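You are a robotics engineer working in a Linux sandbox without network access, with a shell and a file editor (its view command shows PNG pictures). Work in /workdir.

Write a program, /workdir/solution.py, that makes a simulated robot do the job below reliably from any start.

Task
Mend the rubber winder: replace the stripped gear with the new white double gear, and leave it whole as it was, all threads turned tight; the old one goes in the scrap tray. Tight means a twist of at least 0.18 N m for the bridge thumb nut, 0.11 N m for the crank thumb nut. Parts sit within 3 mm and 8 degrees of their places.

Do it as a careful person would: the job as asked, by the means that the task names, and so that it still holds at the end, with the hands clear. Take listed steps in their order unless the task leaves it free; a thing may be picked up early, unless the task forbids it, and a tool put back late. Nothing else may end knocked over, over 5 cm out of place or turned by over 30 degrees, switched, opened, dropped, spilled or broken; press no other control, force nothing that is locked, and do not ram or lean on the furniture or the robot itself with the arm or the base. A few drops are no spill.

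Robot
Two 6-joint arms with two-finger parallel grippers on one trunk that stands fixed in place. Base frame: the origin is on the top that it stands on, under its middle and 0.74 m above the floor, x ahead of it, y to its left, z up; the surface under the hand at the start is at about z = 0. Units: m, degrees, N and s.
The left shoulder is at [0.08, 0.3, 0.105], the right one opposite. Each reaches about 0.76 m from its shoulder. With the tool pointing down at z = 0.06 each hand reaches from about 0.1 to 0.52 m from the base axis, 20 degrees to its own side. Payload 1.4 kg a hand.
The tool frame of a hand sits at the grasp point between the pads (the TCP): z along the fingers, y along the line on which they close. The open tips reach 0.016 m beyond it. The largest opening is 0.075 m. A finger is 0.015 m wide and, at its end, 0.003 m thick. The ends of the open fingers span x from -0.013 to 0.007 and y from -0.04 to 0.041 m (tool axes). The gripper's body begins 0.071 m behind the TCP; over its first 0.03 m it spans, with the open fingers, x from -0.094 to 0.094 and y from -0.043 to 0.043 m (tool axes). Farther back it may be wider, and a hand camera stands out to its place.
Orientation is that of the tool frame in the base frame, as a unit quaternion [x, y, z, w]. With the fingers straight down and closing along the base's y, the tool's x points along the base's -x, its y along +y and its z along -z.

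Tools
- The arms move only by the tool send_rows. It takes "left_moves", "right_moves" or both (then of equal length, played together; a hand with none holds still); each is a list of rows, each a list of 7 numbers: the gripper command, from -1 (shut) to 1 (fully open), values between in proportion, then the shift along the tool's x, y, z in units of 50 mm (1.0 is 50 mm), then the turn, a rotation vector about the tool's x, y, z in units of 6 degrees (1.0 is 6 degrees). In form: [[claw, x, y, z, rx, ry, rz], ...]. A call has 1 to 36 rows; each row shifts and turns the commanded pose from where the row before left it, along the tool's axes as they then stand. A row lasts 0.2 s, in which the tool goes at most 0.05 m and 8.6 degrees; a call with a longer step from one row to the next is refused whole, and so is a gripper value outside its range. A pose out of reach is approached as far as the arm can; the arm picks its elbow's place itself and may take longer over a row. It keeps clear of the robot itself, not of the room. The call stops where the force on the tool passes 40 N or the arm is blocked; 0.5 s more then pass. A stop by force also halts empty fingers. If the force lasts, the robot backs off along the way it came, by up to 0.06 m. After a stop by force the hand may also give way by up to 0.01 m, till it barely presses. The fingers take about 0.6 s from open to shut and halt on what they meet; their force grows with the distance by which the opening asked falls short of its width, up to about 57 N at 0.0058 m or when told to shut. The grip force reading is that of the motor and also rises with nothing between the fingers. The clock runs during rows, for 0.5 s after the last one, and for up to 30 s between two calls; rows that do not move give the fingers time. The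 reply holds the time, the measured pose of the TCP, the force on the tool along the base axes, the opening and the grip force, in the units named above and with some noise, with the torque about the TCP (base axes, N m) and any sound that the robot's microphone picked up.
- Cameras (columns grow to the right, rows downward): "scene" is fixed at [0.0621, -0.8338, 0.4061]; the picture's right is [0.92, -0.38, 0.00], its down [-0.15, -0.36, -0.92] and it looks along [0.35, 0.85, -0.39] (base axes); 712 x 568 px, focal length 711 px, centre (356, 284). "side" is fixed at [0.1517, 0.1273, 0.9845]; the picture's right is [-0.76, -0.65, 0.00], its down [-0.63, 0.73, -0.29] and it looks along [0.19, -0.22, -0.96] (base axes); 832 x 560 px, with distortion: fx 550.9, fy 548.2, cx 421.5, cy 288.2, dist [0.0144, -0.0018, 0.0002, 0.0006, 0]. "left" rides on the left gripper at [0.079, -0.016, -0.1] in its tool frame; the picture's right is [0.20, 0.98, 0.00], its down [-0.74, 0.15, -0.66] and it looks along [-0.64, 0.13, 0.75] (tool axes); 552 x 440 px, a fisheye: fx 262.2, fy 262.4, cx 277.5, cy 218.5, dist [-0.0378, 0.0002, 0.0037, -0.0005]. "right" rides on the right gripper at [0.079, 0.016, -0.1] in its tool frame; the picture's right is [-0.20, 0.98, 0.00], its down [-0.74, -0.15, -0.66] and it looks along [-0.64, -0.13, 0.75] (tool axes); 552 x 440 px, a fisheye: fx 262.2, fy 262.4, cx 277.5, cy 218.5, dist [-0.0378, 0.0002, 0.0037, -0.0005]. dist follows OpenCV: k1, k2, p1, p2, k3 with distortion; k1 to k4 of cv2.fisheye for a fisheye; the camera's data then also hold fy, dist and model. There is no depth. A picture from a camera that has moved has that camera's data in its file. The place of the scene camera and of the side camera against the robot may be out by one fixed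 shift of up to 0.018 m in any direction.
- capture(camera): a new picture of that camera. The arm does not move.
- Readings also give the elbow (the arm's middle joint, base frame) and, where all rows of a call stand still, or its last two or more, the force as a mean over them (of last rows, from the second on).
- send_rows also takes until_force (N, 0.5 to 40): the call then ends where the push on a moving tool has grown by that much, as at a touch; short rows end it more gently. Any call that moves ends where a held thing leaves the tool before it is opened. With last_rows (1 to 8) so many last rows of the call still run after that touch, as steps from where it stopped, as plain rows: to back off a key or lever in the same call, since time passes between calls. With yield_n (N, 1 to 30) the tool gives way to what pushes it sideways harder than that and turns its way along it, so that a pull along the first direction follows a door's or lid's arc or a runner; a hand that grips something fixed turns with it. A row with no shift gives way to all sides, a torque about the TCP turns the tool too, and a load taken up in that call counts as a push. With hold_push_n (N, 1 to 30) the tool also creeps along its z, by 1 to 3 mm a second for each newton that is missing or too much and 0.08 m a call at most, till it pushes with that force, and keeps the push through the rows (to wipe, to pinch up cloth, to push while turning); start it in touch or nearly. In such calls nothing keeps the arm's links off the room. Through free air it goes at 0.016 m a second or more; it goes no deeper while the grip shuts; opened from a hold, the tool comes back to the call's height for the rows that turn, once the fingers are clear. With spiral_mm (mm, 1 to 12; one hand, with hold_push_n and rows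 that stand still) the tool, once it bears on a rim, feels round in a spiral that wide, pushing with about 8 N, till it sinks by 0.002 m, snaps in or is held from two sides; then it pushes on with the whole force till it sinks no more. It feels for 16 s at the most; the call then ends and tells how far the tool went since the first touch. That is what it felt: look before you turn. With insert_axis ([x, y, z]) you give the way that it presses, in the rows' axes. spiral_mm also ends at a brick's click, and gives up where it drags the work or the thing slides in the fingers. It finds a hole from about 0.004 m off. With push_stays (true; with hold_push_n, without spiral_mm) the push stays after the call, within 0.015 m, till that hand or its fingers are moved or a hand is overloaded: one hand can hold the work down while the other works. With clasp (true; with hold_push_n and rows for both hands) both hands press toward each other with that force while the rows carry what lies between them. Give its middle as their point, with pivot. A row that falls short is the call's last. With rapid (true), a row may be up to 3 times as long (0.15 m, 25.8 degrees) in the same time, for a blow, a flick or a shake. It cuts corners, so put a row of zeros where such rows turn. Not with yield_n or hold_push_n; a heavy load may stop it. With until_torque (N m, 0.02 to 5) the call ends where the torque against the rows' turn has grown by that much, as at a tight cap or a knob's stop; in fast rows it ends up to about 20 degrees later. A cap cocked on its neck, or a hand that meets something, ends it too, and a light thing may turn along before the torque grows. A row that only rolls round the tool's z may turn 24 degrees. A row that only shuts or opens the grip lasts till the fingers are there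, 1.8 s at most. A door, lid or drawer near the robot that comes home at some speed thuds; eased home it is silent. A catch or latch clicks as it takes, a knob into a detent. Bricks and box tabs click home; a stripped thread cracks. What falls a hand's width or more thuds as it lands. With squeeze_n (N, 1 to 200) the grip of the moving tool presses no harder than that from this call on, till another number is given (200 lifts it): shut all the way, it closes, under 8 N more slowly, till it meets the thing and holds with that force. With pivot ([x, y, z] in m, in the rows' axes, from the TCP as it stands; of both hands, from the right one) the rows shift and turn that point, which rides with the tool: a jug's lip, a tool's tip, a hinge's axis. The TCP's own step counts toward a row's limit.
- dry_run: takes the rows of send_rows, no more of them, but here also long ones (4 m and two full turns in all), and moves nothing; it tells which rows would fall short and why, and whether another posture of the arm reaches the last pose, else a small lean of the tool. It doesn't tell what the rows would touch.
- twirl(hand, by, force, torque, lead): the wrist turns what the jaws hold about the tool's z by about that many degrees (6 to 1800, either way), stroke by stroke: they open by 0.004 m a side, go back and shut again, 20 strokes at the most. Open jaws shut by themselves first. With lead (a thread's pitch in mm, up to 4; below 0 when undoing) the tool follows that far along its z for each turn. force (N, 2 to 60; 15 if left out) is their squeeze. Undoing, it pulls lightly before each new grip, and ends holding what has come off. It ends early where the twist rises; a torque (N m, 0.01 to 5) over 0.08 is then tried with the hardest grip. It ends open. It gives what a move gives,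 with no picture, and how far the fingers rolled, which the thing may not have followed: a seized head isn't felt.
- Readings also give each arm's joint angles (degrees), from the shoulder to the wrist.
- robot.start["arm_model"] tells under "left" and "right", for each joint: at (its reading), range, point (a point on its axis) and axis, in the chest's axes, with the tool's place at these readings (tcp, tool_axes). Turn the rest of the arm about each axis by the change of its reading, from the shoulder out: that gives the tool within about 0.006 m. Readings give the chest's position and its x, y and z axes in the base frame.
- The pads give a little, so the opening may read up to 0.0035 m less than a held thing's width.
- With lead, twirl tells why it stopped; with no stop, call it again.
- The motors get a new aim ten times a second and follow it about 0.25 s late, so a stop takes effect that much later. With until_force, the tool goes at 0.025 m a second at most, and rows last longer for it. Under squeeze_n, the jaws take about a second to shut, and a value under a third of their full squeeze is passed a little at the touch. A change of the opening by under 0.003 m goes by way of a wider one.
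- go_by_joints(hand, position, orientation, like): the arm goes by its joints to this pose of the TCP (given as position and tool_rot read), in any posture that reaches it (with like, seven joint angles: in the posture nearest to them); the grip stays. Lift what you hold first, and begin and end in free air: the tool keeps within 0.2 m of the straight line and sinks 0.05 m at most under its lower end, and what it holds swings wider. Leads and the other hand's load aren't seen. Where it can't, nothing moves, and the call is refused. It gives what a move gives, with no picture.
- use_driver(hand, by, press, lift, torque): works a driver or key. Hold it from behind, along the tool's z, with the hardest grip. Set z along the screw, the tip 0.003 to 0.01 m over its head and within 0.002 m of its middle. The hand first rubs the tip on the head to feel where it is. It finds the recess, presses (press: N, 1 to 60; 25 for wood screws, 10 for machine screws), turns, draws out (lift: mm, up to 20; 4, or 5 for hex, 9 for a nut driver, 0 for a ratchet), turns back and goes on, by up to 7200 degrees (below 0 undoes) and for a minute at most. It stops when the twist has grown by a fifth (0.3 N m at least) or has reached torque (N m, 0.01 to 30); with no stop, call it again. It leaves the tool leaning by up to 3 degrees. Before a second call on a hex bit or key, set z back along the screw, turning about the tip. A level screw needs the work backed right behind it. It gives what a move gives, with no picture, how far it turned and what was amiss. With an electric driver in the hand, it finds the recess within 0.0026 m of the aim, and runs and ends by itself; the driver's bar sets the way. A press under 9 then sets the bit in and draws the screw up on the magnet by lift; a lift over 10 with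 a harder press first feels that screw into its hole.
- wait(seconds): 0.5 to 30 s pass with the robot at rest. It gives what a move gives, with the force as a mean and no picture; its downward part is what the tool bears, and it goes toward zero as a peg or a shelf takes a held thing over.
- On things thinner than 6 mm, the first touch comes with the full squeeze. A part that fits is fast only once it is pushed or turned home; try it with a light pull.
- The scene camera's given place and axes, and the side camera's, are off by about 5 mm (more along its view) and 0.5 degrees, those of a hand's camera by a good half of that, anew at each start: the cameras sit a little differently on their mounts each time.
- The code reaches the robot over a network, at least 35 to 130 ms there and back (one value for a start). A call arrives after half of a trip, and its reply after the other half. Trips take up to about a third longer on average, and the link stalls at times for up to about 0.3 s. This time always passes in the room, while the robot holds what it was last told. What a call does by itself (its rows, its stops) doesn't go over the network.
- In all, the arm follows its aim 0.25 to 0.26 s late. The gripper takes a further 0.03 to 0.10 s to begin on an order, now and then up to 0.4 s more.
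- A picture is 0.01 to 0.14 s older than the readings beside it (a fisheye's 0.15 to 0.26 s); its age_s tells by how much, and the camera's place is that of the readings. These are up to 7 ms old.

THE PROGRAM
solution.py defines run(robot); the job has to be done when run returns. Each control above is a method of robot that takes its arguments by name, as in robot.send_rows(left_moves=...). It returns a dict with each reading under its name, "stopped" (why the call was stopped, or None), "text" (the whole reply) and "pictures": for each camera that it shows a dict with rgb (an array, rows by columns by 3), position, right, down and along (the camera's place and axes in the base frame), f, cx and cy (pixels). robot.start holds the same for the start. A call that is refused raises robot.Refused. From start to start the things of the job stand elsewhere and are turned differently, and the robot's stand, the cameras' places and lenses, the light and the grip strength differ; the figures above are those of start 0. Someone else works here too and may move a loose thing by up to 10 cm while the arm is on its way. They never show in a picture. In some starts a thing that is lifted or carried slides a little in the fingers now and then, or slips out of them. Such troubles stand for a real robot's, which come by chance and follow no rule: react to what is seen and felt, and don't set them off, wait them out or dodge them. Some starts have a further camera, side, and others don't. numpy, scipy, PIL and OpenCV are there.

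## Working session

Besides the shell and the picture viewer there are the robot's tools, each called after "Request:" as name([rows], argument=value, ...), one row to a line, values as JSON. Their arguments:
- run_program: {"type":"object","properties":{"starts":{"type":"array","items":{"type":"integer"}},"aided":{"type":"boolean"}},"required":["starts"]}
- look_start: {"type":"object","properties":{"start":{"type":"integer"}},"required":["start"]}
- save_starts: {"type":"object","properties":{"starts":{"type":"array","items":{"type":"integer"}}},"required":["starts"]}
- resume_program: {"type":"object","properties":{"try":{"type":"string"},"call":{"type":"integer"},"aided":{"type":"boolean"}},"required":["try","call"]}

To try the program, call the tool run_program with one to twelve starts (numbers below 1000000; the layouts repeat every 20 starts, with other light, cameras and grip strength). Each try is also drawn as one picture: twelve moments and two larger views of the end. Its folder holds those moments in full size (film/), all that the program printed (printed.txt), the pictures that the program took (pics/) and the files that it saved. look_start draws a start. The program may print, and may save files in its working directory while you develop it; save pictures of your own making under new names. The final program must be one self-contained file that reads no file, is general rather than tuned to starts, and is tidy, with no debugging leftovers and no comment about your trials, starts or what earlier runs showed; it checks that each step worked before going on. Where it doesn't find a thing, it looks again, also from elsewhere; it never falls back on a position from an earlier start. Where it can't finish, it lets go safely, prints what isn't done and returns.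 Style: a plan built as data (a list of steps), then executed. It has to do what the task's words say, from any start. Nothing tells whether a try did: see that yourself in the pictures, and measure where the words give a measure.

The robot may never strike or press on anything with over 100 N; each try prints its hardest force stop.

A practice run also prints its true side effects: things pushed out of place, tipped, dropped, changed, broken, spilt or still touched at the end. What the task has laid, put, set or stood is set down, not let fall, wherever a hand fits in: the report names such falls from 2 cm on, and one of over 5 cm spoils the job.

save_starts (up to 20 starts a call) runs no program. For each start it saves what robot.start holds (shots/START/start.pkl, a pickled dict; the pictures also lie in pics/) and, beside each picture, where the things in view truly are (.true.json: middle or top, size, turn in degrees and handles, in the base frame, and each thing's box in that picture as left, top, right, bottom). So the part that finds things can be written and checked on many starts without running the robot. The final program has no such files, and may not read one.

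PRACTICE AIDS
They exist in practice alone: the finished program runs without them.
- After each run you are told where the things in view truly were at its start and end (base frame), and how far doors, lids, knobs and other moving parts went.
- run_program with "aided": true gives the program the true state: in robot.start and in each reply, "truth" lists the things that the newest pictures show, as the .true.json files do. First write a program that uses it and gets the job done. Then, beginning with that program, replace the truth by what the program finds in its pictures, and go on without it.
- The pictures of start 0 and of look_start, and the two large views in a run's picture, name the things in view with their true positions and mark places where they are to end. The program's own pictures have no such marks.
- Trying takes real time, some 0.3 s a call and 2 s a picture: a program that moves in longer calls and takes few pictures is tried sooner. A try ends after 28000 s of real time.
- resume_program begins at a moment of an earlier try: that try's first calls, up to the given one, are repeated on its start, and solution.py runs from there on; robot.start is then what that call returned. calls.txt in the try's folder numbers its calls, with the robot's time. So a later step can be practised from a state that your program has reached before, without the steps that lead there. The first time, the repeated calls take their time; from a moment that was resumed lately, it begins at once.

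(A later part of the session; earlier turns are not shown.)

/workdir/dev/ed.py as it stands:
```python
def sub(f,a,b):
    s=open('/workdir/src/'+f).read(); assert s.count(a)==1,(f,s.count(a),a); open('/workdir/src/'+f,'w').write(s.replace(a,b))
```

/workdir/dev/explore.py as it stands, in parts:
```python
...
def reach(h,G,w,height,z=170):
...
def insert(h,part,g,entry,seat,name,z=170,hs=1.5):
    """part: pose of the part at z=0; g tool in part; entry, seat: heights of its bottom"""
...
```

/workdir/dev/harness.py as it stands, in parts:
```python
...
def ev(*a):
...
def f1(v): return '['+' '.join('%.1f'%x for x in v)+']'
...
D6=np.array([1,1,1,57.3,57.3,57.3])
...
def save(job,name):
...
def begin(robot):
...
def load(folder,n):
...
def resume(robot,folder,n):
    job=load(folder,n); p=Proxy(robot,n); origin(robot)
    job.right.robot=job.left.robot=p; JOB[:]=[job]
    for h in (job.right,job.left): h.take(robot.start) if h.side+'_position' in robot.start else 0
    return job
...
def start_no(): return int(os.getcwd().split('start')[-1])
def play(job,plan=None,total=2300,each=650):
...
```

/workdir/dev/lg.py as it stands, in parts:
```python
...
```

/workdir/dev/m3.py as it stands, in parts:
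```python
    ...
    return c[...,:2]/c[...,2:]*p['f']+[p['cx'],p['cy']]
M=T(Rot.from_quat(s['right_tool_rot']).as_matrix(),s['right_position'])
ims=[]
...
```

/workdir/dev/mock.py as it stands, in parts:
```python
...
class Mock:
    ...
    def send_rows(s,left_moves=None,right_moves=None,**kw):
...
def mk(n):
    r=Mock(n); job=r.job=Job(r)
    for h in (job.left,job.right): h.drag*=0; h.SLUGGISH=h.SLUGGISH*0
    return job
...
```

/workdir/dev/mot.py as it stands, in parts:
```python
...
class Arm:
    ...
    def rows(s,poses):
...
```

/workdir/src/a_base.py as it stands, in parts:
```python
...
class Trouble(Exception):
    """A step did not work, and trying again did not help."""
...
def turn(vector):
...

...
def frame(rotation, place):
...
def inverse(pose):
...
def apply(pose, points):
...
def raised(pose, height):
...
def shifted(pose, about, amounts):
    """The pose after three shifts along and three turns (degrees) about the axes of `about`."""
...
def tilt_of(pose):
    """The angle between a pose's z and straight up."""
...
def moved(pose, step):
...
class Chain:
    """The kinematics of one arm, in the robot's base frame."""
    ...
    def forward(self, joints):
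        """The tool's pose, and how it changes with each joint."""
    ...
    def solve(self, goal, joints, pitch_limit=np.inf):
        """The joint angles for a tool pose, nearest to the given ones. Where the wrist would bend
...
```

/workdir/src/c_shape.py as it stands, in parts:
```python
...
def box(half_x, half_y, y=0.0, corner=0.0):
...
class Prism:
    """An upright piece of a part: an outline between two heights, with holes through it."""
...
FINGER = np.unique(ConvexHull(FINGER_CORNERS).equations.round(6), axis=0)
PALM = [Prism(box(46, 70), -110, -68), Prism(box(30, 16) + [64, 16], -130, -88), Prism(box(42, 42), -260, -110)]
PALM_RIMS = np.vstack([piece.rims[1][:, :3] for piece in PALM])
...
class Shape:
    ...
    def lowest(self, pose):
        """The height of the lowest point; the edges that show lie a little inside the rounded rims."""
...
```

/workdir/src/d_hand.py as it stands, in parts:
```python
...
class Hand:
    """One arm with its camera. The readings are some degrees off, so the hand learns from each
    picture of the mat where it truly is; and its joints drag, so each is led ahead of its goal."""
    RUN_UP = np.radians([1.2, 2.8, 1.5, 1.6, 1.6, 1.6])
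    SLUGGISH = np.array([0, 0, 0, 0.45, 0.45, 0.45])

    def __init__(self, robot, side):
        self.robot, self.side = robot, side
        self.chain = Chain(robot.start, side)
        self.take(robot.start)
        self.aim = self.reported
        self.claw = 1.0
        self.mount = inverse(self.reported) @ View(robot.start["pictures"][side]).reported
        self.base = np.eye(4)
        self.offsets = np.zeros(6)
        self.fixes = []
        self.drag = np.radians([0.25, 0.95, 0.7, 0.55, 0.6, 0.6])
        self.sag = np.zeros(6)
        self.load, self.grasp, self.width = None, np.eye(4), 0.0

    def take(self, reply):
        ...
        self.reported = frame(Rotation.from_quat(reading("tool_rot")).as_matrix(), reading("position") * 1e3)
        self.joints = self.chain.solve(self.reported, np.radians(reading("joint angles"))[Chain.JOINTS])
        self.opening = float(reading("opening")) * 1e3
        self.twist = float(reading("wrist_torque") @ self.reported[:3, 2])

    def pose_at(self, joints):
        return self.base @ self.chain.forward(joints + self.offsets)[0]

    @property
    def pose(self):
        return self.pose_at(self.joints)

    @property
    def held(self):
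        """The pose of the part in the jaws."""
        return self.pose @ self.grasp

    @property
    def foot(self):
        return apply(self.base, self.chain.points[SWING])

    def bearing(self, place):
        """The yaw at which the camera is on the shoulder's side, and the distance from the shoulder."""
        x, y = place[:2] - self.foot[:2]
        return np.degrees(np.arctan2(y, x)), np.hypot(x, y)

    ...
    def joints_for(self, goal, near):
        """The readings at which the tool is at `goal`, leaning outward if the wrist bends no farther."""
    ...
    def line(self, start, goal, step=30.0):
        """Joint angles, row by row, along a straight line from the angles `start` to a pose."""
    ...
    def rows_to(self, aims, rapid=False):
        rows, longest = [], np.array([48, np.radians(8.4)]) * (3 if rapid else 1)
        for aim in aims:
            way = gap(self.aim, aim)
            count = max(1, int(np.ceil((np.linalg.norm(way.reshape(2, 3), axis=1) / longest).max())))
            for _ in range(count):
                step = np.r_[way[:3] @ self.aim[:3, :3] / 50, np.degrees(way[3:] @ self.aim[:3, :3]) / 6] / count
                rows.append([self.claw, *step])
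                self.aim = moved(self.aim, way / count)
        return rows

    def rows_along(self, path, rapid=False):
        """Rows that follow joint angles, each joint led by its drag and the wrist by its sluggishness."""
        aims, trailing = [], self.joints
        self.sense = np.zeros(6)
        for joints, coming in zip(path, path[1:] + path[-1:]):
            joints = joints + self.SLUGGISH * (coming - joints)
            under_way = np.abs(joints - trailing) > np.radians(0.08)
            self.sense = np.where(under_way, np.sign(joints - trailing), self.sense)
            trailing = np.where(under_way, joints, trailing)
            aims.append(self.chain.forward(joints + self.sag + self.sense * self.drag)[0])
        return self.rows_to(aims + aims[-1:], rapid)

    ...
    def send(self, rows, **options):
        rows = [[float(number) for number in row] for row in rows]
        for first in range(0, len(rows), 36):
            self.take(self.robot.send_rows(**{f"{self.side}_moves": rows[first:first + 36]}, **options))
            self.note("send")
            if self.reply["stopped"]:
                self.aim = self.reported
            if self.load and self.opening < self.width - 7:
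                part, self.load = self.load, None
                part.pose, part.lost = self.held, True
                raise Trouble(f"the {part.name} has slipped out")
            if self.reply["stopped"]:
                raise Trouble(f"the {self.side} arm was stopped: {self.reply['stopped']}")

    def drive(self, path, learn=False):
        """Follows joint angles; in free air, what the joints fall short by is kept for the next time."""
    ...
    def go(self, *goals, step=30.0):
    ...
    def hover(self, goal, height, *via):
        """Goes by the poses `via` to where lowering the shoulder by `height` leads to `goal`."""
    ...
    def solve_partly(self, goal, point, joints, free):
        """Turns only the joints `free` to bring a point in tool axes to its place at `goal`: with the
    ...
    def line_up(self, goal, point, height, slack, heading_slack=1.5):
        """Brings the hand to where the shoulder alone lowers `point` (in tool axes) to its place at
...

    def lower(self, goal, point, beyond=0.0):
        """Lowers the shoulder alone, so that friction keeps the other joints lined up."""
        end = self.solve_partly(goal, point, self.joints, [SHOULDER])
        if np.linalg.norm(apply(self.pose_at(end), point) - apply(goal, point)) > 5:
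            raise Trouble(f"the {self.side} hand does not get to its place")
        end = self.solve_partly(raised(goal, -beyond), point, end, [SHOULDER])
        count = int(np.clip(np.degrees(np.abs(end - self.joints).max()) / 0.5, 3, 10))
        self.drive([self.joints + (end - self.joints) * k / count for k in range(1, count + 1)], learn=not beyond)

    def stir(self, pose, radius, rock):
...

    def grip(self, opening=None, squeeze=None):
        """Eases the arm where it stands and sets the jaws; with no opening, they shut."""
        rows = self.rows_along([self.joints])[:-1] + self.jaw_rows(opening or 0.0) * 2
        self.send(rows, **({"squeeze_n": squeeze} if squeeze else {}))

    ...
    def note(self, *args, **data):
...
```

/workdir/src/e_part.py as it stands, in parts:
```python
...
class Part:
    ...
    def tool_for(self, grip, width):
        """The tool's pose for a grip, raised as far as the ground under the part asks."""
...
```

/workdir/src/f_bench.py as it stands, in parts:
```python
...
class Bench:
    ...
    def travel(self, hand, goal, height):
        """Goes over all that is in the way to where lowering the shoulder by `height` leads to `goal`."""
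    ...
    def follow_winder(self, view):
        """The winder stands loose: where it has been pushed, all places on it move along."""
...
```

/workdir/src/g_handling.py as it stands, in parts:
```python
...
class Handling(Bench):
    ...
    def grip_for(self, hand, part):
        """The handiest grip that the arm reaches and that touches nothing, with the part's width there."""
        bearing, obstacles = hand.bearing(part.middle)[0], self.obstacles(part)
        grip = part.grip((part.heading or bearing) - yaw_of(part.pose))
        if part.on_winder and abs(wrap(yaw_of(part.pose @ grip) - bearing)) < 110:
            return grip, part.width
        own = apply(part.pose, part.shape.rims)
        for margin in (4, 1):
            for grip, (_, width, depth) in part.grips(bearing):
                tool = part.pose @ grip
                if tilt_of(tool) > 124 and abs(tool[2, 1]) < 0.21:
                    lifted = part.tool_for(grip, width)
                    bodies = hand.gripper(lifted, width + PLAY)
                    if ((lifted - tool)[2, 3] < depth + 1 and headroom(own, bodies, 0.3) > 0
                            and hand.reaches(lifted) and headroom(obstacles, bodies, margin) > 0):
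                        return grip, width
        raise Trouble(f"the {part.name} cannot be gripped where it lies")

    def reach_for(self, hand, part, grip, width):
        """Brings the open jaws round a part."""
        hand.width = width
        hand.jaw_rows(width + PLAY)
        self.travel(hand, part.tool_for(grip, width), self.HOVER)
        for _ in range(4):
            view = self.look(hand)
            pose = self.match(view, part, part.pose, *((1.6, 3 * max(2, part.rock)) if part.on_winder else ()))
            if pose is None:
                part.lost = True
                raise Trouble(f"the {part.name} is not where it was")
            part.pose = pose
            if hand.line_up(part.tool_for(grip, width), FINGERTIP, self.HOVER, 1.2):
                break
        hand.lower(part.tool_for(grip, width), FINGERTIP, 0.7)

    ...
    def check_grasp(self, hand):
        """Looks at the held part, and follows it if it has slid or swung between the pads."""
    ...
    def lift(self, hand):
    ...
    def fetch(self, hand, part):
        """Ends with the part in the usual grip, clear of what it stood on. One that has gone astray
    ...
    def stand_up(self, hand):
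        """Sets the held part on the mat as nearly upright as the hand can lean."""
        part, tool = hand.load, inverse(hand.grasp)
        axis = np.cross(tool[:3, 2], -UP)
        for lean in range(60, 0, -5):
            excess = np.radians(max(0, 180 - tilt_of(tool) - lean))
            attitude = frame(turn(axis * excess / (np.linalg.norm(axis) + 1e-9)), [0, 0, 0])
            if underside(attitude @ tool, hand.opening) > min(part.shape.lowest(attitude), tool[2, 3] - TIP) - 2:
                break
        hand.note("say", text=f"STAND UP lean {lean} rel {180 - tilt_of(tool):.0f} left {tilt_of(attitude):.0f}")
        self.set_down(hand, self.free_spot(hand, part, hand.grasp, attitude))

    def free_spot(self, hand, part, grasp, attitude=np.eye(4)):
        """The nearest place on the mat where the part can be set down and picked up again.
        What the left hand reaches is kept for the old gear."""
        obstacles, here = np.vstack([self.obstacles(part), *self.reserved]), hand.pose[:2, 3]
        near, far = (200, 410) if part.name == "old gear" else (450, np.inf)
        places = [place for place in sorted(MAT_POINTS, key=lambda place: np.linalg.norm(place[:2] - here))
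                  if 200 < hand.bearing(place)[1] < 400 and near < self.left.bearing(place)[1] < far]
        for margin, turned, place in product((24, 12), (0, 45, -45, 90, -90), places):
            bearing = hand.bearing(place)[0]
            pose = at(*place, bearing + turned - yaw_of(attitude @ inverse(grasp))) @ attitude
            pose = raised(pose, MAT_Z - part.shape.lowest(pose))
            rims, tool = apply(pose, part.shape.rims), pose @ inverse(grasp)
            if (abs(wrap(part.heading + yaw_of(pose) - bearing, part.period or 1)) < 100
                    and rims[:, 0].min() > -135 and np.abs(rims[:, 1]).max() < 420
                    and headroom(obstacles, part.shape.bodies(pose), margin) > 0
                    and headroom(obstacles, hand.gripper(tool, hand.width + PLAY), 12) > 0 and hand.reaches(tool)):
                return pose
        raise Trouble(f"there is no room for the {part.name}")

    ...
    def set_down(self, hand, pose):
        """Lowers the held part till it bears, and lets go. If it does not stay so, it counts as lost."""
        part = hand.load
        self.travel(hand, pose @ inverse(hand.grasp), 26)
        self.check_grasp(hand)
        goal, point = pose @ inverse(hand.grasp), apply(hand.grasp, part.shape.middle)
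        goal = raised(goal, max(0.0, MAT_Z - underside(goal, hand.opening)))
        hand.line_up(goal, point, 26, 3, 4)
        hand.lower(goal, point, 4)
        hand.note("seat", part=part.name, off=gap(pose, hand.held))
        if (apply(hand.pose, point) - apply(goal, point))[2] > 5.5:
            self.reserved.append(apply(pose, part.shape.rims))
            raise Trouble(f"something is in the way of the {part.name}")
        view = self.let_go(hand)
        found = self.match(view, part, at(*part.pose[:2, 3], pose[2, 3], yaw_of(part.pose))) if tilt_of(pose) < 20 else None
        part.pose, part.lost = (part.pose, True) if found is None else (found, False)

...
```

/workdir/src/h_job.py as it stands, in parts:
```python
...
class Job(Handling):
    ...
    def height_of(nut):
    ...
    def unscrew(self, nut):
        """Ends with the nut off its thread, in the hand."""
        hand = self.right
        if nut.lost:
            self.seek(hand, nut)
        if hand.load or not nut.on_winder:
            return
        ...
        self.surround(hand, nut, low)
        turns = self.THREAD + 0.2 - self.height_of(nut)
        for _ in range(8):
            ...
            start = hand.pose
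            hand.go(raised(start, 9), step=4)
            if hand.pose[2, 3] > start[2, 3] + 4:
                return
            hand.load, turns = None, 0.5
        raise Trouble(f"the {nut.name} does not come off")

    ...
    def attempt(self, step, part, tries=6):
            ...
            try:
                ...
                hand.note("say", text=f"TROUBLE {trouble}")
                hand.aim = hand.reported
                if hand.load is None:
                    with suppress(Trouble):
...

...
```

```bash
cd /workdir/dev; python3 lg.py 020_start15 595 604 | cut -c1-170 | head -40; echo; python3 lg.py 020_start15 610 623 | cut -c1-170
```

```text
595   q [ 38.45  -3.54  97.64  65.4   74.94 -51.55] lag [ 0.89 -0.11  1.29  0.08  0.69  0.71] F [-0.1, -0.6, 0.0] T [0.04, -0.05, 0.02] 18.7
      short [ 0.15 -0.49 -0.19  0.12 -0.31  0.03] sense [1 1 1 1 1 1] sag [ 0.48 -0.53  0.73 -0.56  0.4   0.07]
596 look [ -2.94 -38.61 164.75] corr [-1.62  0.13  2.25  0.65 -0.41 -0.07]
      miss [0.19 0.95]
597   q [ 38.42  -3.61  97.71  64.84  74.74 -51.55] lag [ 0.57 -0.67  0.64  0.44  0.88  0.09] F [1.0, 0.6, 0.4] T [0.05, 0.01, -0.01] 18.7
      short [ 0.02  0.07 -0.07  0.43 -0.01 -0.  ] sense [0 0 0 1 1 0] sag [ 0.53 -0.71  0.66 -0.52  0.29  0.08]
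      miss [-1.31 -0.96]
598   q [ 38.32  -3.58  97.7   65.33  74.55 -51.6 ] lag [ 0.65 -0.77  0.72  0.03  0.48  0.15] F [-0.1, -0.7, -0.2] T [0.02, -0.01, 0.0] 18.7
      short [ 0.1  -0.03  0.01 -0.12  0.19  0.05] sense [0 0 0 1 0 0] sag [ 0.53 -0.71  0.66 -0.37  0.28  0.08]
      miss [0.5  0.37]
599 look [ -4.78 -38.06 166.96] corr [-0.4   0.05 -0.18 -0.2   0.03 -0.01]
      miss [0.92 0.38]
600   q [ 38.28  -3.63  97.72  64.85  74.59 -51.58] lag [ 0.58 -0.7   0.69  0.41  0.25  0.07] F [1.2, 0.2, 0.1] T [0.03, -0.03, 0.06] 18.7
      short [ 0.03  0.05 -0.02  0.3  -0.04 -0.02] sense [0 0 0 1 0 0] sag [ 0.53 -0.71  0.66 -0.41  0.28  0.08]
      miss [-0.92 -0.72]
601   q [ 38.25  -3.55  97.61  65.29  74.51 -51.65] lag [ 0.58 -0.82  0.83  0.06  0.36  0.17] F [-0.1, 0.8, -0.3] T [-0.01, -0.06, 0.02] 18.7
      short [ 0.03 -0.07  0.12 -0.16  0.07  0.07] sense [0 0 0 1 0 0] sag [ 0.53 -0.71  0.66 -0.31  0.28  0.08]
      miss [0.26 0.2 ]
602 look [ -4.6  -37.88 167.14] corr [-0.12  0.32 -0.28 -0.   -0.05  0.03]
      miss [ 0.38 -0.14]
603   q [ 38.25   2.69  97.37  65.8   74.47 -51.7 ] lag [ 0.55  1.22  0.95 -0.9   0.33  0.15] F [-5.0, -0.5, 3.6] T [-0.03, -0.01, -0.03] 18.7
      short [ 0.    1.01  0.24 -0.51  0.05  0.05] sense [0 1 0 0 0 0] sag [ 0.53 -0.71  0.66 -0.36  0.28  0.08]
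604 look [ -1.37 -34.72 137.28] corr [ 0.35  0.33  1.13  0.08 -0.01 -0.05]

610   q [ 38.59   6.27  93.34  69.1   74.96 -50.98] lag [ 0.45  0.98  1.4  -1.7   0.28 -1.22] F [-2.5, -1.1, 5.5] T [-0.04, 0.03, -0.04] 18.7
      short [-0.1   0.77  0.69 -0.75  0.6  -0.72] sense [ 0  1  0 -1 -1 -1] sag [ 0.53 -0.71  0.66 -0.36  0.28  0.08]
611 look [  1.35 -31.57 138.39] corr [ 0.53 -0.94  0.    0.05  0.09 -0.28]
612   q [ 39.02   8.21  87.01  74.91  75.22 -51.74] lag [ 0.11 -0.76 -1.64  1.36  0.03  0.85] F [-2.1, -3.0, -1.4] T [-0.01, -0.01, 0.03] 18.7
      short [-0.43 -0.97 -1.66  1.21 -0.26  0.76] sense [ 0  1 -1  1  0  0] sag [ 0.53 -0.71  0.66 -0.36  0.28  0.08]
613 look [  1.78 -31.04 156.33] corr [ 0.11  0.3  -0.6  -0.02 -0.15  0.01]
614   q [ 38.87   8.14  84.94  76.36  75.23 -51.72] lag [-0.08 -2.18 -1.81  1.86 -0.71  1.37] F [-0.2, -1.1, -2.2] T [-0.06, -0.03, -0.03] 18.7
      short [-0.37 -0.48 -1.84  1.71 -0.39  0.68] sense [-1 -1 -1  1 -1  1] sag [ 0.53 -0.71  0.66 -0.36  0.28  0.08]
615 look [  3.2  -30.76 165.03] corr [-0.48  0.78 -0.72 -0.06  0.1   0.2 ]
616   q [ 38.58  -2.78  99.04  64.01  74.89 -53.17] lag [ 0.4  -0.7  -0.18  1.69  0.51  1.95] F [0.5, -0.8, 0.3] T [0.02, 0.02, 0.06] 18.7
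      short [-0.39 -0.91 -1.59  1.52 -0.38  1.25] sense [1 1 1 1 1 1] sag [ 0.53 -0.71  0.66 -0.36  0.28  0.08]
617 look [ -2.62 -35.93 156.7 ] corr [ 0.54 -1.15  0.7   0.15 -0.02  0.  ]
      miss [-1.1   0.43]
618   q [ 38.76  -2.71  98.61  63.93  74.95 -52.69] lag [ 0.23 -0.94 -0.03  1.96  0.09  2.07] F [-0.4, 0.1, 0.8] T [0.0, -0.03, 0.02] 18.7
      short [-0.18 -0.84 -1.14  1.49 -0.06  1.08] sense [0 1 1 1 0 1] sag [ 0.39 -1.01  0.36 -0.06  0.15  0.38]
      miss [-2.02 -1.6 ]
619   q [ 38.66  -2.92  98.1   64.62  75.19 -52.5 ] lag [ 0.51 -1.02  0.19  1.55  0.68  2.32] F [0.4, -0.4, 0.6] T [0.02, 0.01, 0.05] 18.7
      short [ 0.11 -0.64 -0.62  0.79 -0.07  1.02] sense [0 1 1 1 1 1] sag [ 0.39 -1.3   0.06  0.24  0.15  0.68]
      miss [-2.06  0.05]
620   q [ 38.69  -3.    98.32  63.88  74.72 -52.14] lag [ 0.37 -1.48 -0.33  1.97  0.96  2.17] F [0.1, 0.0, 0.5] T [0.03, -0.03, 0.05] 18.7
      short [-0.04  0.08 -0.23  0.94  0.23  0.58] sense [0 0 0 1 1 1] sag [ 0.39 -1.52 -0.16  0.51  0.13  0.98]
      miss [-2.51 -2.92]
621   q [ 38.77  -3.04  98.58  64.36  74.94 -52.19] lag [ 0.33 -1.52 -0.37  1.58  0.88  2.45] F [0.8, -0.5, -0.4] T [0.05, 0.01, 0.0] 18.7
      short [-0.08  0.04 -0.26  0.24  0.07  0.65] sense [0 0 0 1 1 1] sag [ 0.39 -1.52 -0.16  0.81  0.21  1.19]
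      miss [-0.09 -0.49]
622   q [ 38.93  -3.01  98.19  64.94  75.24 -51.53] lag [ 0.25 -1.6  -0.13  1.89  0.73  2.08] F [0.8, -0.1, 0.4] T [0.05, -0.03, 0.02] 18.7
      short [-0.16 -0.03 -0.72  0.46 -0.1   0.06] sense [0 0 1 1 1 1] sag [ 0.39 -1.52 -0.16  0.9   0.23  1.41]
623 look [ -4.74 -37.25 162.04] corr [-0.21  0.24 -0.31 -0.1   0.07  0.04]
      miss [1.4  0.15]
```

```bash
cd /workdir/dev; cat > t32.py <<'E'
from harness import *
from core import *
s=pickle.load(open('/workdir/shots/0/start.pkl','rb')); ch=Chain(s,'right')
for run in ('020_start5','020_start6','020_start9'):
    L=pickle.load(open('/workdir/runs/%s/log.pkl'%run,'rb')); A=[];B=[]
    for e in L:
        if e['kind']=='send' and e['side']=='right' and e['t']<1250:
            lag=ch.solve(e['aim'],e['joints'])-e['joints']; J=ch.forward(e['joints'])[1]
            tau=J[:3].T@np.array(e['F'])/1e3+J[3:].T@np.array(e['Tq']); A.append(lag);B.append(tau)
    A=np.array(A);B=np.array(B)
    out=[]
    for j in range(6):
        c=np.polyfit(A[:,j],B[:,j],1); out.append('%.0f(r%.2f)'%(c[0],np.corrcoef(A[:,j],B[:,j])[0,1]))
    print(run,len(A),out)
    m=[i for i in range(len(A)) if abs(B[i,1])>1.5 or abs(B[i,5])>0.15]
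    for i in m[:60:6]: print('  ',np.degrees(A[i]),B[i])
E
python3 t32.py
```

```text
020_start5 361 ['-4(r-0.16)', '0(r0.02)', '-12(r-0.41)', '12(r0.42)', '-1(r-0.08)', '0(r0.10)']
   [-5.02 -7.68 14.84 -7.01 -2.4  27.17] [-0.28 -0.24 -1.18 -1.04  0.05  0.18]
   [-0.54  0.3   1.39 -1.22  0.18  1.77] [ 0.42 -0.08 -0.37 -0.28 -0.12 -0.21]
020_start6 371 ['-0(r-0.01)', '-0(r-0.00)', '-16(r-0.46)', '13(r0.37)', '-2(r-0.17)', '0(r0.15)']
   [-4.82 -7.18 15.2  -5.58 -2.27 34.03] [ 0.2  -0.22 -1.23 -1.13 -0.13  0.18]
   [-0.45  2.18 -0.98  0.85  0.05  2.61] [-0.06  0.34  0.67  0.43  0.1  -0.18]
   [-0.45  1.87 -0.61  0.57  0.09  3.04] [ 0.03 -0.05  0.7   0.7   0.14 -0.28]
020_start9 356 ['-11(r-0.46)', '-1(r-0.03)', '-16(r-0.48)', '17(r0.48)', '-1(r-0.08)', '0(r0.05)']
   [-0.51 -0.79  0.75 -0.45 -0.7  -0.84] [-0.1  -0.34 -1.22 -0.81 -0.12  0.21]
   [-1.12 -0.95  1.24 -1.24 -1.53  1.87] [-0.02 -0.05 -0.74 -0.66  0.08 -0.23]
   [-1.15 -1.05  1.46 -0.28 -1.69  2.07] [-0.45 -0.32 -1.04 -0.73  0.26 -0.35]
```

```bash
cd /workdir/dev; awk '/== park_on_peg/{f=1} f' ../runs/020_start1/events.txt | grep -v stroke | head -24 | cut -c1-130; python3 - <<'E'
from harness import *
from core import *
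L=pickle.load(open('/workdir/runs/020_start1/log.pkl','rb'))
print([ (e['n']) for e in L if e['kind']=='drive' and e['load']=='left nut'][:10])
E
```

```text
== park_on_peg crank: call 98 t 259 cpu 51
98 match crank [-29.2 169.2 9.0] y-0.4 t0.0 s0.63 c1.0 T[-29 169 9.5] y-1 t0
101 match left nut [0.1 76.0 88.5] y-0.0 t0.0 s0.84 c1.0 T[0 76 89.0] y0 t0
101    miss [-0.3 -0.6] 0.1 000000
131 big correction [1.1 0.7 3.6 0.7 -0.4 0.5]
131 match left nut [0.2 76.6 94.5] y-0.0 t0.0 s0.91 c1.0 T[0 76 95.0] y135 t0
131    miss [-0.1 3.4] -0.4 000110
132    miss [-0.8 0.7] -0.3 000000
133 match left nut [0.2 76.7 94.5] y-0.0 t0.0 s0.92 c1.0 T[0 76 95.0] y135 t0
133    miss [0.3 0.5] -0.4 000000
136 match left nut [0.4 76.5 94.5] y-0.0 t0.1 s0.94 cNone T[0 76 95.0] y135 t0
143 match left nut [0.1 76.3 94.5] y-0.0 t0.1 s0.92 c1.0 T[0 76 95.0] y-86 t0
143    miss [-4.9 -1.4] -0.3 000110
144    miss [0.2 0.7] -0.3 111110
145    miss [-2.7 -0.7] -0.6 000100
146    miss [-2.0 0.6] -0.4 000010
147    miss [-0.3 -0.9] -0.6 000000
148 match left nut [0.1 76.3 94.5] y-0.0 t0.1 s0.89 c1.0 T[0 76 95.0] y-86 t0
148    miss [0.3 -1.4] -0.6 000010
149    miss [-1.4 -0.4] -0.6 000000
150 match left nut [0.1 76.3 94.5] y-0.0 t0.1 s0.91 c1.0 T[0 76 95.0] y-86 t0
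150    miss [-1.9 0.1] -0.6 000000
153 match left nut [0.1 76.4 94.5] y-0.0 t0.2 s0.96 cNone T[0 76 95.0] y-86 t0
160 match left nut [0.1 76.3 94.5] y-0.0 t0.2 s0.89 c1.0 T[0 76 95.0] y38 t0
[137, 154, 164, 174, 188]
```

```bash
cd /workdir/dev; for n in 137 154 164; do python3 lg.py 020_start1 $((n-3)) $((n+1)) | grep -v look | cut -c1-170; echo; done;  python3 - <<'E'
from harness import *
from core import *
for r in (5,6,7,9,13,15,1,4):
  L=pickle.load(open('/workdir/runs/020_start%d/log.pkl'%r,'rb')); last=None; out=[]
  for e in L:
    if e['kind']=='drive' and e['step'].startswith('unscrew') and e['load']: out.append('%s %.1f F%s'%(e['load'][0],e['pose'][2,3]-last,e['F'][2]))
    if e['kind']=='match': last=e['pose'][2,3]
  print(r,out)
E
```

```text
134   q [44.82 43.72 45.85 86.19 87.52 -0.06] lag [ 0.1   0.93 -0.09 -0.19  0.12  0.02] F [-3.6, -3.1, -2.1] T [0.02, 0.01, 0.03] 39.9
      short [-0.03  0.14  0.1   0.02 -0.07 -0.03] sense [0 1 0 0 0 0] sag [ 0.09 -0.15 -0.23 -0.16  0.18  0.01]
135   q [44.71 43.89 45.47 86.46 87.37 -0.06] lag [ 0.23 -0.32  0.19 -0.47  0.35  0.05] F [-0.4, 0.4, -0.6] T [0.02, 0.03, 0.0] 25.1
137   q [44.69 43.45 46.03 85.98 87.39 -0.07] lag [ 0.14 -2.1   0.21 -0.53  0.17  0.06] F [2.0, 1.0, 0.3] T [0.01, -0.02, -0.02] 25.1
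      short [ 0.02 -0.99 -0.31  0.22 -0.02  0.01] sense [ 0 -1  1 -1  0  0] sag [ 0.09 -0.15 -0.23 -0.16  0.18  0.01]
138   q [39.22 34.48 61.98 84.32 88.57 99.47] lag [-0.17 -1.69  1.19 -0.67  0.54  0.97] F [3.3, 3.0, 1.6] T [-0.04, 0.05, 0.01] 36.6

151   q [45.08 44.36 45.32 86.17 88.36 -0.19] lag [ 0.16  0.86 -0.06 -0.02  0.17  0.15] F [-2.2, -3.1, -1.2] T [0.04, -0.01, 0.01] 39.6
      short [-0.04 -0.12 -0.06  0.11  0.01  0.06] sense [0 1 0 0 0 0] sag [ 0.17  0.03 -0.05 -0.09  0.15  0.06]
152   q [45.05 44.46 45.06 86.35 88.11 -0.06] lag [ 0.23 -0.07  0.26 -0.31  0.42 -0.04] F [-2.8, -2.1, -0.5] T [0.02, 0.04, 0.0] 24.2
154   q [45.05 44.18 45.37 86.12 87.94 -0.05] lag [ 0.2  -1.98  0.51 -0.6   0.33  0.09] F [0.9, 0.5, 0.3] T [0.03, 0.04, 0.02] 24.2
      short [-0.   -1.06 -0.19  0.08  0.17 -0.01] sense [ 0 -1  1 -1  0  0] sag [ 0.17  0.03 -0.05 -0.09  0.15  0.06]
155   q [39.49 34.58 62.3  84.43 88.77 99.47] lag [-0.26 -1.6   1.13 -0.75  0.44  0.93] F [3.5, 2.7, 1.8] T [-0.01, 0.06, 0.01] 37.0

161   q [44.99 44.81 44.71 86.52 87.91 -0.01] lag [ 0.19  0.67  0.38 -0.28  0.18  0.1 ] F [-1.1, -1.6, -1.1] T [0.04, -0.02, -0.02] 39.8
      short [-0.06 -0.38  0.31 -0.05 -0.02 -0.05] sense [0 1 0 0 0 0] sag [ 0.22  0.1   0.03 -0.18  0.18  0.11]
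162   q [44.93 44.86 44.58 86.57 87.55  0.05] lag [ 0.31  0.04  0.22 -0.28  0.56  0.09] F [-1.4, -3.3, -0.2] T [0.02, 0.02, -0.01] 24.7
164   q [44.99 44.55 44.94 86.31 87.64  0.11] lag [ 0.19 -2.05  0.84 -0.88  0.11  0.08] F [4.7, 2.9, -0.2] T [-0.02, 0.03, 0.01] 24.7
      short [-0.06 -1.2   0.06 -0.11 -0.09 -0.06] sense [ 0 -1  1 -1  0  0] sag [ 0.22  0.1   0.03 -0.18  0.18  0.11]
165   q [39.48 34.8  62.15 84.54 88.96 99.46] lag [-0.16 -1.71  1.3  -0.93  0.13  1.03] F [2.2, 1.7, 1.2] T [-0.04, 0.05, 0.03] 36.4

5 ['c 11.5 F-2.1', 'l 9.4 F-2.2', 'r 10.9 F-2.5']
6 ['c 7.7 F-1.9', 'l 7.7 F-2.2', 'r 10.3 F-2.0']
7 ['c 9.5 F-1.8', 'l 7.5 F-2.0', 'r 5.6 F-1.9']
9 ['c 9.1 F-1.9', 'l 7.8 F-2.0', 'r 10.7 F-1.8']
13 ['c 6.6 F-2.8', 'l 9.1 F-1.5', 'r 7.1 F-2.1']
15 ['c 9.5 F-1.6', 'l 7.5 F-2.5', 'r 4.5 F-2.2']
1 ['c 6.1 F-1.9', 'l 0.7 F0.3', 'l 0.7 F0.3', 'l 0.7 F-0.2', 'l 0.8 F-1.1', 'l 0.8 F1.5']
4 ['c 7.0 F-0.8', 'l 3.4 F-1.9', 'l 5.4 F-1.2', 'r 10.9 F-1.7']
```

```bash
cd /workdir/dev; cat > t33.py <<'E'
from harness import *
from core import *
s=pickle.load(open('/workdir/shots/0/start.pkl','rb')); ch=Chain(s,'right')
R=[]
for f in sorted(glob.glob('/workdir/runs/020_*/log.pkl')+glob.glob('/workdir/runs/019_*/log.pkl')):
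    L=pickle.load(open(f,'rb')); prev=None; prev2=None
    for e in L:
        if e['kind']=='say' and 'TROUBLE' in e['text']: break
        if e['side']!='right': continue
        if e['kind']=='send': prev2,prev=prev,e
        if e['kind']=='drive' and prev2 is not None and 'sense' in e:
            free=e['learn'] or (e['pose'][2,3]>prev2['pose'][2,3]+3)
            if not free: continue
            lag=np.degrees(ch.solve(e['aim'],e['joints'])-e['joints'])
            mv=np.degrees(e['joints']-prev2['joints'])
            r=np.hypot(*(e['reported'][:2,3]-ch.points[0][:2]))
            R.append((hash(f)%1000,r,e['learn'],*lag,*e['sense'],*mv,*np.degrees(e['joints'])))
R=np.array(R); np.save('/tmp/lag.npy',R); print(len(R))
for j in (0,1,2):
  for sg in (1,-1):
    m=(R[:,9+j]==sg)&(R[:,15+j]*sg>0.5 if not (sg==1) else R[:,2]>0)
    print('joint',j,'sense',sg,' '.join('%d:%.2f±%.2f(%d)'%(lo,np.median(x),x.std(),len(x)) for lo in range(180,520,50) for x in [R[m&(R[:,1]>=lo)&(R[:,1]<lo+50),3+j]] if len(x)>3))
E
python3 t33.py
```

```text
902
joint 0 sense 1 180:0.27±0.28(72) 230:0.40±0.31(99) 280:0.26±0.35(117) 330:0.36±0.39(83) 380:0.30±0.22(47) 430:0.41±0.16(6)
joint 0 sense -1 
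joint 1 sense 1 180:0.63±0.29(72) 230:0.85±0.34(105) 280:0.96±0.42(116) 330:1.10±0.36(85) 380:1.10±0.41(49) 430:0.87±0.44(6)
joint 1 sense -1 180:-0.64±0.32(8) 230:-0.76±0.36(9) 280:-0.95±0.44(23) 330:-1.23±0.44(18) 380:-1.32±0.13(4)
joint 2 sense 1 180:0.65±0.33(72) 230:0.61±0.50(98) 280:0.73±0.86(111) 330:0.58±0.69(85) 380:0.80±0.82(48) 430:0.81±0.18(6)
joint 2 sense -1 180:-1.35±0.66(8) 230:-1.32±0.71(19) 280:-0.67±0.94(94) 330:-0.95±1.03(49) 380:-0.69±0.78(21) 430:-0.49±0.67(4)
```

```bash
cd /workdir; cp -r src src_020; cd dev; python3 - <<'E'
from ed import sub
sub('d_hand.py','''    SLUGGISH = np.array([0, 0, 0, 0.45, 0.45, 0.45])
''','''    SLUGGISH = np.array([0, 0, 0, 0.45, 0.45, 0.45])
    STIFFNESS = np.array([80, 80, 80, 10, 10, 10]) * 1e3
''')
sub('d_hand.py','''        self.drag = np.radians([0.25, 0.95, 0.7, 0.55, 0.6, 0.6])
''','')
sub('d_hand.py','''    def bearing(self, place):''','''    @property
    def drag(self):
        """How far each joint trails its aim; the shoulder's friction grows with the reach."""
        return np.radians([0.3, self.bearing(self.pose[:3, 3])[1] / 310, 0.7, 0.55, 0.6, 0.6])

    def bearing(self, place):''')
sub('d_hand.py','''        rows, longest = [], np.array([48, np.radians(8.4)]) * (3 if rapid else 1)
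        for aim in aims:
            way = gap(self.aim, aim)
            count = max(1, int(np.ceil((np.linalg.norm(way.reshape(2, 3), axis=1) / longest).max())))
            for _ in range(count):
                step = np.r_[way[:3] @ self.aim[:3, :3] / 50, np.degrees(way[3:] @ self.aim[:3, :3]) / 6] / count
                rows.append([self.claw, *step])
                self.aim = moved(self.aim, way / count)
        return rows
''','''        rows, last, longest = [], self.aim, np.array([48, np.radians(8.4)]) * (3 if rapid else 1)
        for aim in aims:
            way = gap(last, aim)
            count = max(1, int(np.ceil((np.linalg.norm(way.reshape(2, 3), axis=1) / longest).max())))
            for _ in range(count):
                rows.append([self.claw, *way[:3] @ last[:3, :3] / 50 / count, *np.degrees(way[3:] @ last[:3, :3]) / 6 / count])
                last = moved(last, way / count)
        return rows
''')
sub('d_hand.py','''        aims, trailing = [], self.joints
''','''        aims, trailing, drag = [], self.joints, self.drag
''')
sub('d_hand.py','self.sense * self.drag)[0])','self.sense * drag)[0])')
sub('d_hand.py','''            self.note("send")
            if self.reply["stopped"]:
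                self.aim = self.reported
''','''            for row in np.array(rows[first:first + 36]):
                self.aim = self.aim @ frame(turn(np.radians(6 * row[4:])), 50 * row[1:4])
            self.note("send")
            if self.reply["stopped"]:
                self.aim = self.reported
''')
sub('d_hand.py','''    def lower(self, goal, point, beyond=0.0):
        """Lowers the shoulder alone, so that friction keeps the other joints lined up."""
        end = self.solve_partly(goal, point, self.joints, [SHOULDER])
        if np.linalg.norm(apply(self.pose_at(end), point) - apply(goal, point)) > 5:
            raise Trouble(f"the {self.side} hand does not get to its place")
        end = self.solve_partly(raised(goal, -beyond), point, end, [SHOULDER])
        count = int(np.clip(np.degrees(np.abs(end - self.joints).max()) / 0.5, 3, 10))
        self.drive([self.joints + (end - self.joints) * k / count for k in range(1, count + 1)], learn=not beyond)
''','''    def lower(self, goal, point, beyond, slack=np.inf):
        """Lowers the shoulder alone, so that friction keeps the other joints lined up, aiming `beyond`
        the goal and then farther till it is within `slack` of it. Gives the height that is left."""
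        end = self.solve_partly(goal, point, self.joints, [SHOULDER])
        if np.linalg.norm(apply(self.pose_at(end), point) - apply(goal, point)) > 5:
            raise Trouble(f"the {self.side} hand does not get to its place")
        for _ in range(3):
            end = self.solve_partly(raised(goal, -beyond), point, self.joints, [SHOULDER])
            count = int(np.clip(np.degrees(np.abs(end - self.joints).max()) / 0.5, 3, 10))
            self.drive([self.joints + (end - self.joints) * k / count for k in range(1, count + 1)])
            left = (apply(self.pose, point) - apply(goal, point))[2]
            if left < slack:
                break
            beyond += min(left, 6)
        return left
''')
sub('d_hand.py','''    def grip(self, opening=None''','''    def pressing(self, pose, force):
        """The joint angles to aim at, so that the held part presses with a force (N) where it stands at `pose`."""
        joints = self.joints_for(pose @ inverse(self.grasp), self.joints)
        tool, slope = self.chain.forward(joints + self.offsets)
        return joints + (slope[:3].T + np.cross(slope[3:].T, tool[:3, :3] @ self.grasp[:3, 3])) @ force / self.STIFFNESS

    def coax(self, pose, way, tilt=4.5, push=3.0, down=3.0):
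        """Tips the held part toward `way` and pushes it there, so that the pin's edge dips into the hole;
        then draws it back till that edge catches, and rights it."""
        path = []
        for row in range(1, 23):
            tipped, pushed, pressed = (np.interp(row, [0, 4, 6, 14, 16, 22], keys) for keys in (
                [0, 1, 1, 1, 1, 0], [0, 1, 1, -1, -1, 0], [1, 1, 1, 1, 1, 1.8]))
            path.append(self.pressing(shifted(pose, at(*pose[:3, 3]), np.r_[0, 0, 0, np.cross(UP, way) * tilt * tipped]),
                                      way * push * pushed - UP * down * pressed))
        self.drive(path)

    def grip(self, opening=None''')
sub('h_job.py','''                hand.aim = hand.reported
''','')
sub('g_handling.py','''        hand.lower(part.tool_for(grip, width), FINGERTIP, 0.7)''','''        hand.lower(part.tool_for(grip, width), FINGERTIP, 0.7, 1.5)''')
sub('g_handling.py','''        hand.lower(goal, point, 4)
        hand.note("seat", part=part.name, off=gap(pose, hand.held))
        if (apply(hand.pose, point) - apply(goal, point))[2] > 5.5:
''','''        left = hand.lower(goal, point, 4, 2.5)
        hand.note("seat", part=part.name, off=gap(pose, hand.held))
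        if left > 5:
''')
sub('c_shape.py','''PALM = [Prism(box(46, 70), -110, -68), Prism''','''PALM = [Prism(box(70, 70) - [25, 0], -110, -68), Prism(box(25, 62) - [70, 0], -72, -55),
        Prism''')
sub('g_handling.py','tilt_of(tool) > 124','tilt_of(tool) > 133')
sub('g_handling.py','''        for lean in range(60, 0, -5):''','''        for lean in range(46, 0, -4):''')
sub('g_handling.py','''min(part.shape.lowest(attitude), tool[2, 3] - TIP) - 2''','''min(part.shape.lowest(attitude), apply(attitude @ tool, FINGERTIP)[2]) - 3''')
sub('g_handling.py','''if 200 < hand.bearing(place)[1] < 400 and''','''if 200 < hand.bearing(place)[1] < 380 and''')
sub('g_handling.py','''                    and rims[:, 0].min() > -135 and np.abs(rims[:, 1]).max() < 420
''','''                    and rims[:, 0].min() > -135 and np.abs(rims[:, 1]).max() < 420 and hand.bearing(rims.T)[1].max() < 430
''')
sub('d_hand.py','''        x, y = place[:2] - self.foot[:2]
''','''        x, y = place[0] - self.foot[0], place[1] - self.foot[1]
''')
sub('h_job.py','''        turns = self.THREAD + 0.2 - self.height_of(nut)''','''        turns = self.THREAD + 0.3 - self.height_of(nut)''')
sub('h_job.py','''            hand.go(raised(start, 9), step=4)
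            if hand.pose[2, 3] > start[2, 3] + 4:
                return
''','''            for pull in (9, 15):
                hand.go(raised(start, pull), step=4)
                if hand.pose[2, 3] > start[2, 3] + 4:
                    return
''')
s=open('mock.py').read()
s=s.replace("for h in (job.left,job.right): h.drag*=0; h.SLUGGISH=h.SLUGGISH*0","Hand.drag=np.zeros(6); Hand.SLUGGISH=np.zeros(6)")
open('mock.py','w').write(s)
E
(timeout 500 python3 mock.py 0 1 4 10 > /tmp/m1.txt 2>&1 &) ; timeout 500 python3 mock.py 9 15 19 2 > /tmp/m2.txt 2>&1; sleep 15; cat /tmp/m1.txt /tmp/m2.txt | cut -c1-260
```

```text
   grip bridge rel yaw 45 lean 8 usual True
   grip right nut rel yaw 60 lean 0 usual True
   grip crank rel yaw 39 lean 17 usual True
0 [-295. -130.] t 1210 calls 525 cpu 62 new gear(-82,-235,y-99) crank nut(79,-130,y-19) left nut(-110,99,y16) right nut(-112,-1,y128) bridge(-112,48,y-1) spacer(-1,-170,y-78) drive gear(-82,-140,y-23) old gear(-101,189,y-13)
   grip crank rel yaw 32 lean 17 usual True
   grip old gear rel yaw -30 lean 8 usual True
1 [-295. -230.] t 1222 calls 537 cpu 58 new gear(-27,-254,y36) crank nut(39,-170,y-24) left nut(5,-348,y-67) right nut(-88,-311,y1) bridge(-43,-329,y-111) spacer(-121,-71,y-28) drive gear(-92,-131,y6) old gear(-101,79,y-14)
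   NEAR park_on_peg crank 62 [10.8 -30.3 150.4] y90.2 t158.4 body 0 [ -2.89 -30.57 132.  ] 0.6
   grip new gear rel yaw -30 lean 0 usual True
   grip right nut rel yaw -30 lean 0 usual True
   grip crank rel yaw 34 lean 17 usual True
4 [-245. -130.] t 1229 calls 526 cpu 62 new gear(-108,-87,y-133) crank nut(109,-70,y-13) left nut(139,-141,y-42) right nut(39,-138,y-31) bridge(88,-140,y-92) spacer(-121,28,y-18) drive gear(9,-219,y-39) old gear(-101,119,y-12)
   NEAR park_on_peg crank 62 [10.8 -30.3 150.4] y90.2 t158.3 body 0 [ -2.89 -30.57 132.  ] 0.6
   grip crank rel yaw 34 lean 17 usual True
10 [-245. -130.] t 1231 calls 529 cpu 60 new gear(13,-192,y-171) crank nut(109,-70,y-13) left nut(2,-274,y-70) right nut(-85,-224,y0) bridge(-43,-248,y-120) spacer(-121,28,y-18) drive gear(89,-140,y-22) old gear(-101,119,y-12)
   grip crank rel yaw 44 lean 17 usual True
9 [-295.  -80.] t 1228 calls 521 cpu 64 new gear(-29,-157,y159) crank nut(69,-140,y-19) left nut(-9,-267,y-61) right nut(-93,-212,y4) bridge(-52,-239,y-123) spacer(-122,29,y-38) drive gear(39,-210,y-41) old gear(-101,159,y-21)
   grip crank rel yaw 27 lean 17 usual True
15 [-245. -230.] t 1238 calls 539 cpu 59 new gear(2,-249,y-78) crank nut(99,-100,y-19) left nut(25,-338,y-73) right nut(-69,-301,y-1) bridge(-23,-319,y-112) spacer(39,-160,y-56) drive gear(99,-170,y-10) old gear(-100,119,y-4)
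   grip crank rel yaw 32 lean 17 usual True
   grip old gear rel yaw -30 lean 8 usual True
19 [-295. -230.] t 1220 calls 534 cpu 61 new gear(-75,-178,y-19) crank nut(39,-170,y-24) left nut(89,-253,y-49) right nut(-11,-247,y19) bridge(38,-250,y-93) spacer(-121,-71,y-28) drive gear(-92,-299,y-39) old gear(-101,79,y-14)
   NEAR park_on_peg crank 62 [10.8 -30.3 150.4] y90.2 t158.3 body 0 [ -2.89 -30.57 132.  ] 0.6
   grip right nut rel yaw -30 lean 0 usual True
   grip crank rel yaw 34 lean 17 usual True
2 [-245. -130.] t 1222 calls 524 cpu 60 new gear(-2,-211,y34) crank nut(109,-70,y-13) left nut(139,-141,y-42) right nut(39,-138,y-31) bridge(88,-140,y-92) spacer(-121,28,y-18) drive gear(89,-220,y-35) old gear(-101,119,y-12)
```

```bash
cd /workdir; cat > solution.py <<'E'
import sys; sys.path.insert(0,'/workdir/dev')
from harness import *
from core import *
STR={'A':(4.5,3,3),'B':(4.5,2,2),'C':(0,3,3),'D':(7,3,3),'E':(4.5,4,2)}
WAYS=[np.array(w+(0,))/2**.5 for w in((1,1),(-1,-1),(1,-1),(-1,1))]
def approach(job,h,part,off):
    job.fetch(h,part)
    entry=at(0,0,111-89.7)@part.home; height=30
    aim=at(off[0],off[1],0)@entry@at(0,0,0,off[2])
    job.travel(h,aim@inverse(h.grasp),height)
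    for _ in range(2):
        job.check_grasp(h); goal,point=aim@inverse(h.grasp),h.grasp[:3,3]
        if h.line_up(goal,point,height,0.7): break
    h.lower(goal,point,7); job.check_grasp(h)
    return entry@at(0,0,0,off[2])
def resync(h):
    r=h.reply; kw=dict(hand='right',position=[float(x) for x in np.array(r['right_position'])+[0,0,0.003]],orientation=list(r['right_tool_rot']),like=list(r['right_joint angles']))
    t=h.robot.t; a=frame(Rotation.from_quat(kw['orientation']).as_matrix(),np.array(kw['position'])*1e3)
    h.take(h.robot.go_by_joints(**kw)); h.aim=a
    ev(h.robot.n,'GBJ dt %.1f'%(h.robot.t-t),f1(gap(a,h.reported)*D6),h.reply['text'][:200].replace('\n',' | '))
def shorts(job,h,tag):
    P=h.pose; h.hover(raised(P,5),0); h.hover(raised(P,5),0)
    ev(h.robot.n,'SHORT',tag,f1(np.degrees(LOG[-1]['path'][-1]-h.joints)*10))
def run(robot):
    job=begin(robot); n=start_no(); rng=np.random.default_rng(n)
    if not play(job,PLAN[:3]): return
    h=job.right; part=job.parts['crank']; STEP[0]='trial'; LIMIT[0]=720
    try:
        for k in range(7):
            name='ABCDEAA'[(k+n)%7]; off=rng.normal(0,[0.5,0.5,0.7])
            try:
                entry=approach(job,h,part,off); res=[]
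                for i in range(4):
                    if h.held[2,3]<108.5: break
                    way=WAYS[(i+k)%4]
                    h.coax(entry,way,*STR[name]); v=job.check_grasp(h); job.follow_winder(v)
                    res.append('%d:%s'%((i+k)%4,f1(gap(entry,h.held)*D6)))
                ev(h.robot.n,'TRIAL',name,'ok' if h.held[2,3]<108.5 else 'FAIL',len(res),' '.join(res))
            except Trouble as t: ev(h.robot.n,'TROUBLE',t)
        entry=approach(job,h,part,[0.8,-0.8,0]); z0=h.held[2,3]; t=h.robot.t
        ax=-h.pose[2,:3]
        h.take(h.robot.send_rows(right_moves=[[h.claw,0,0,0,0,0,0]]*2,hold_push_n=6,spiral_mm=4,insert_axis=[float(x) for x in ax]))
        ev(h.robot.n,'SPIRAL z0 %.1f dt %.0f'%(z0,h.robot.t-t),f1(gap(entry,h.held)*D6),h.reply['stopped'],h.reply['text'][:300].replace('\n',' | '))
        h.aim=h.reported; v=job.check_grasp(h); job.follow_winder(v)
        resync(h); job.lift(h); h.go(raised(h.pose,25)); shorts(job,h,'after spiral')
        h.aim=h.aim@frame(turn([0.03,-0.03,0.08]),[5,-5,4]); resync(h); shorts(job,h,'after perturb')
        P=h.pose
        path=h.line(h.joints,at(-60,-80,10)@P@at(0,0,0,40))
        h.take(h.robot.send_rows(right_moves=[[float(x) for x in r] for r in h.rows_along(path)],until_force=0.5)); ev(h.robot.n,'UF',h.reply['stopped'])
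        resync(h); shorts(job,h,'after stop')
    except TimeoutError: pass
    finally: save(job,'end')
E
```

```text
(no output)
```

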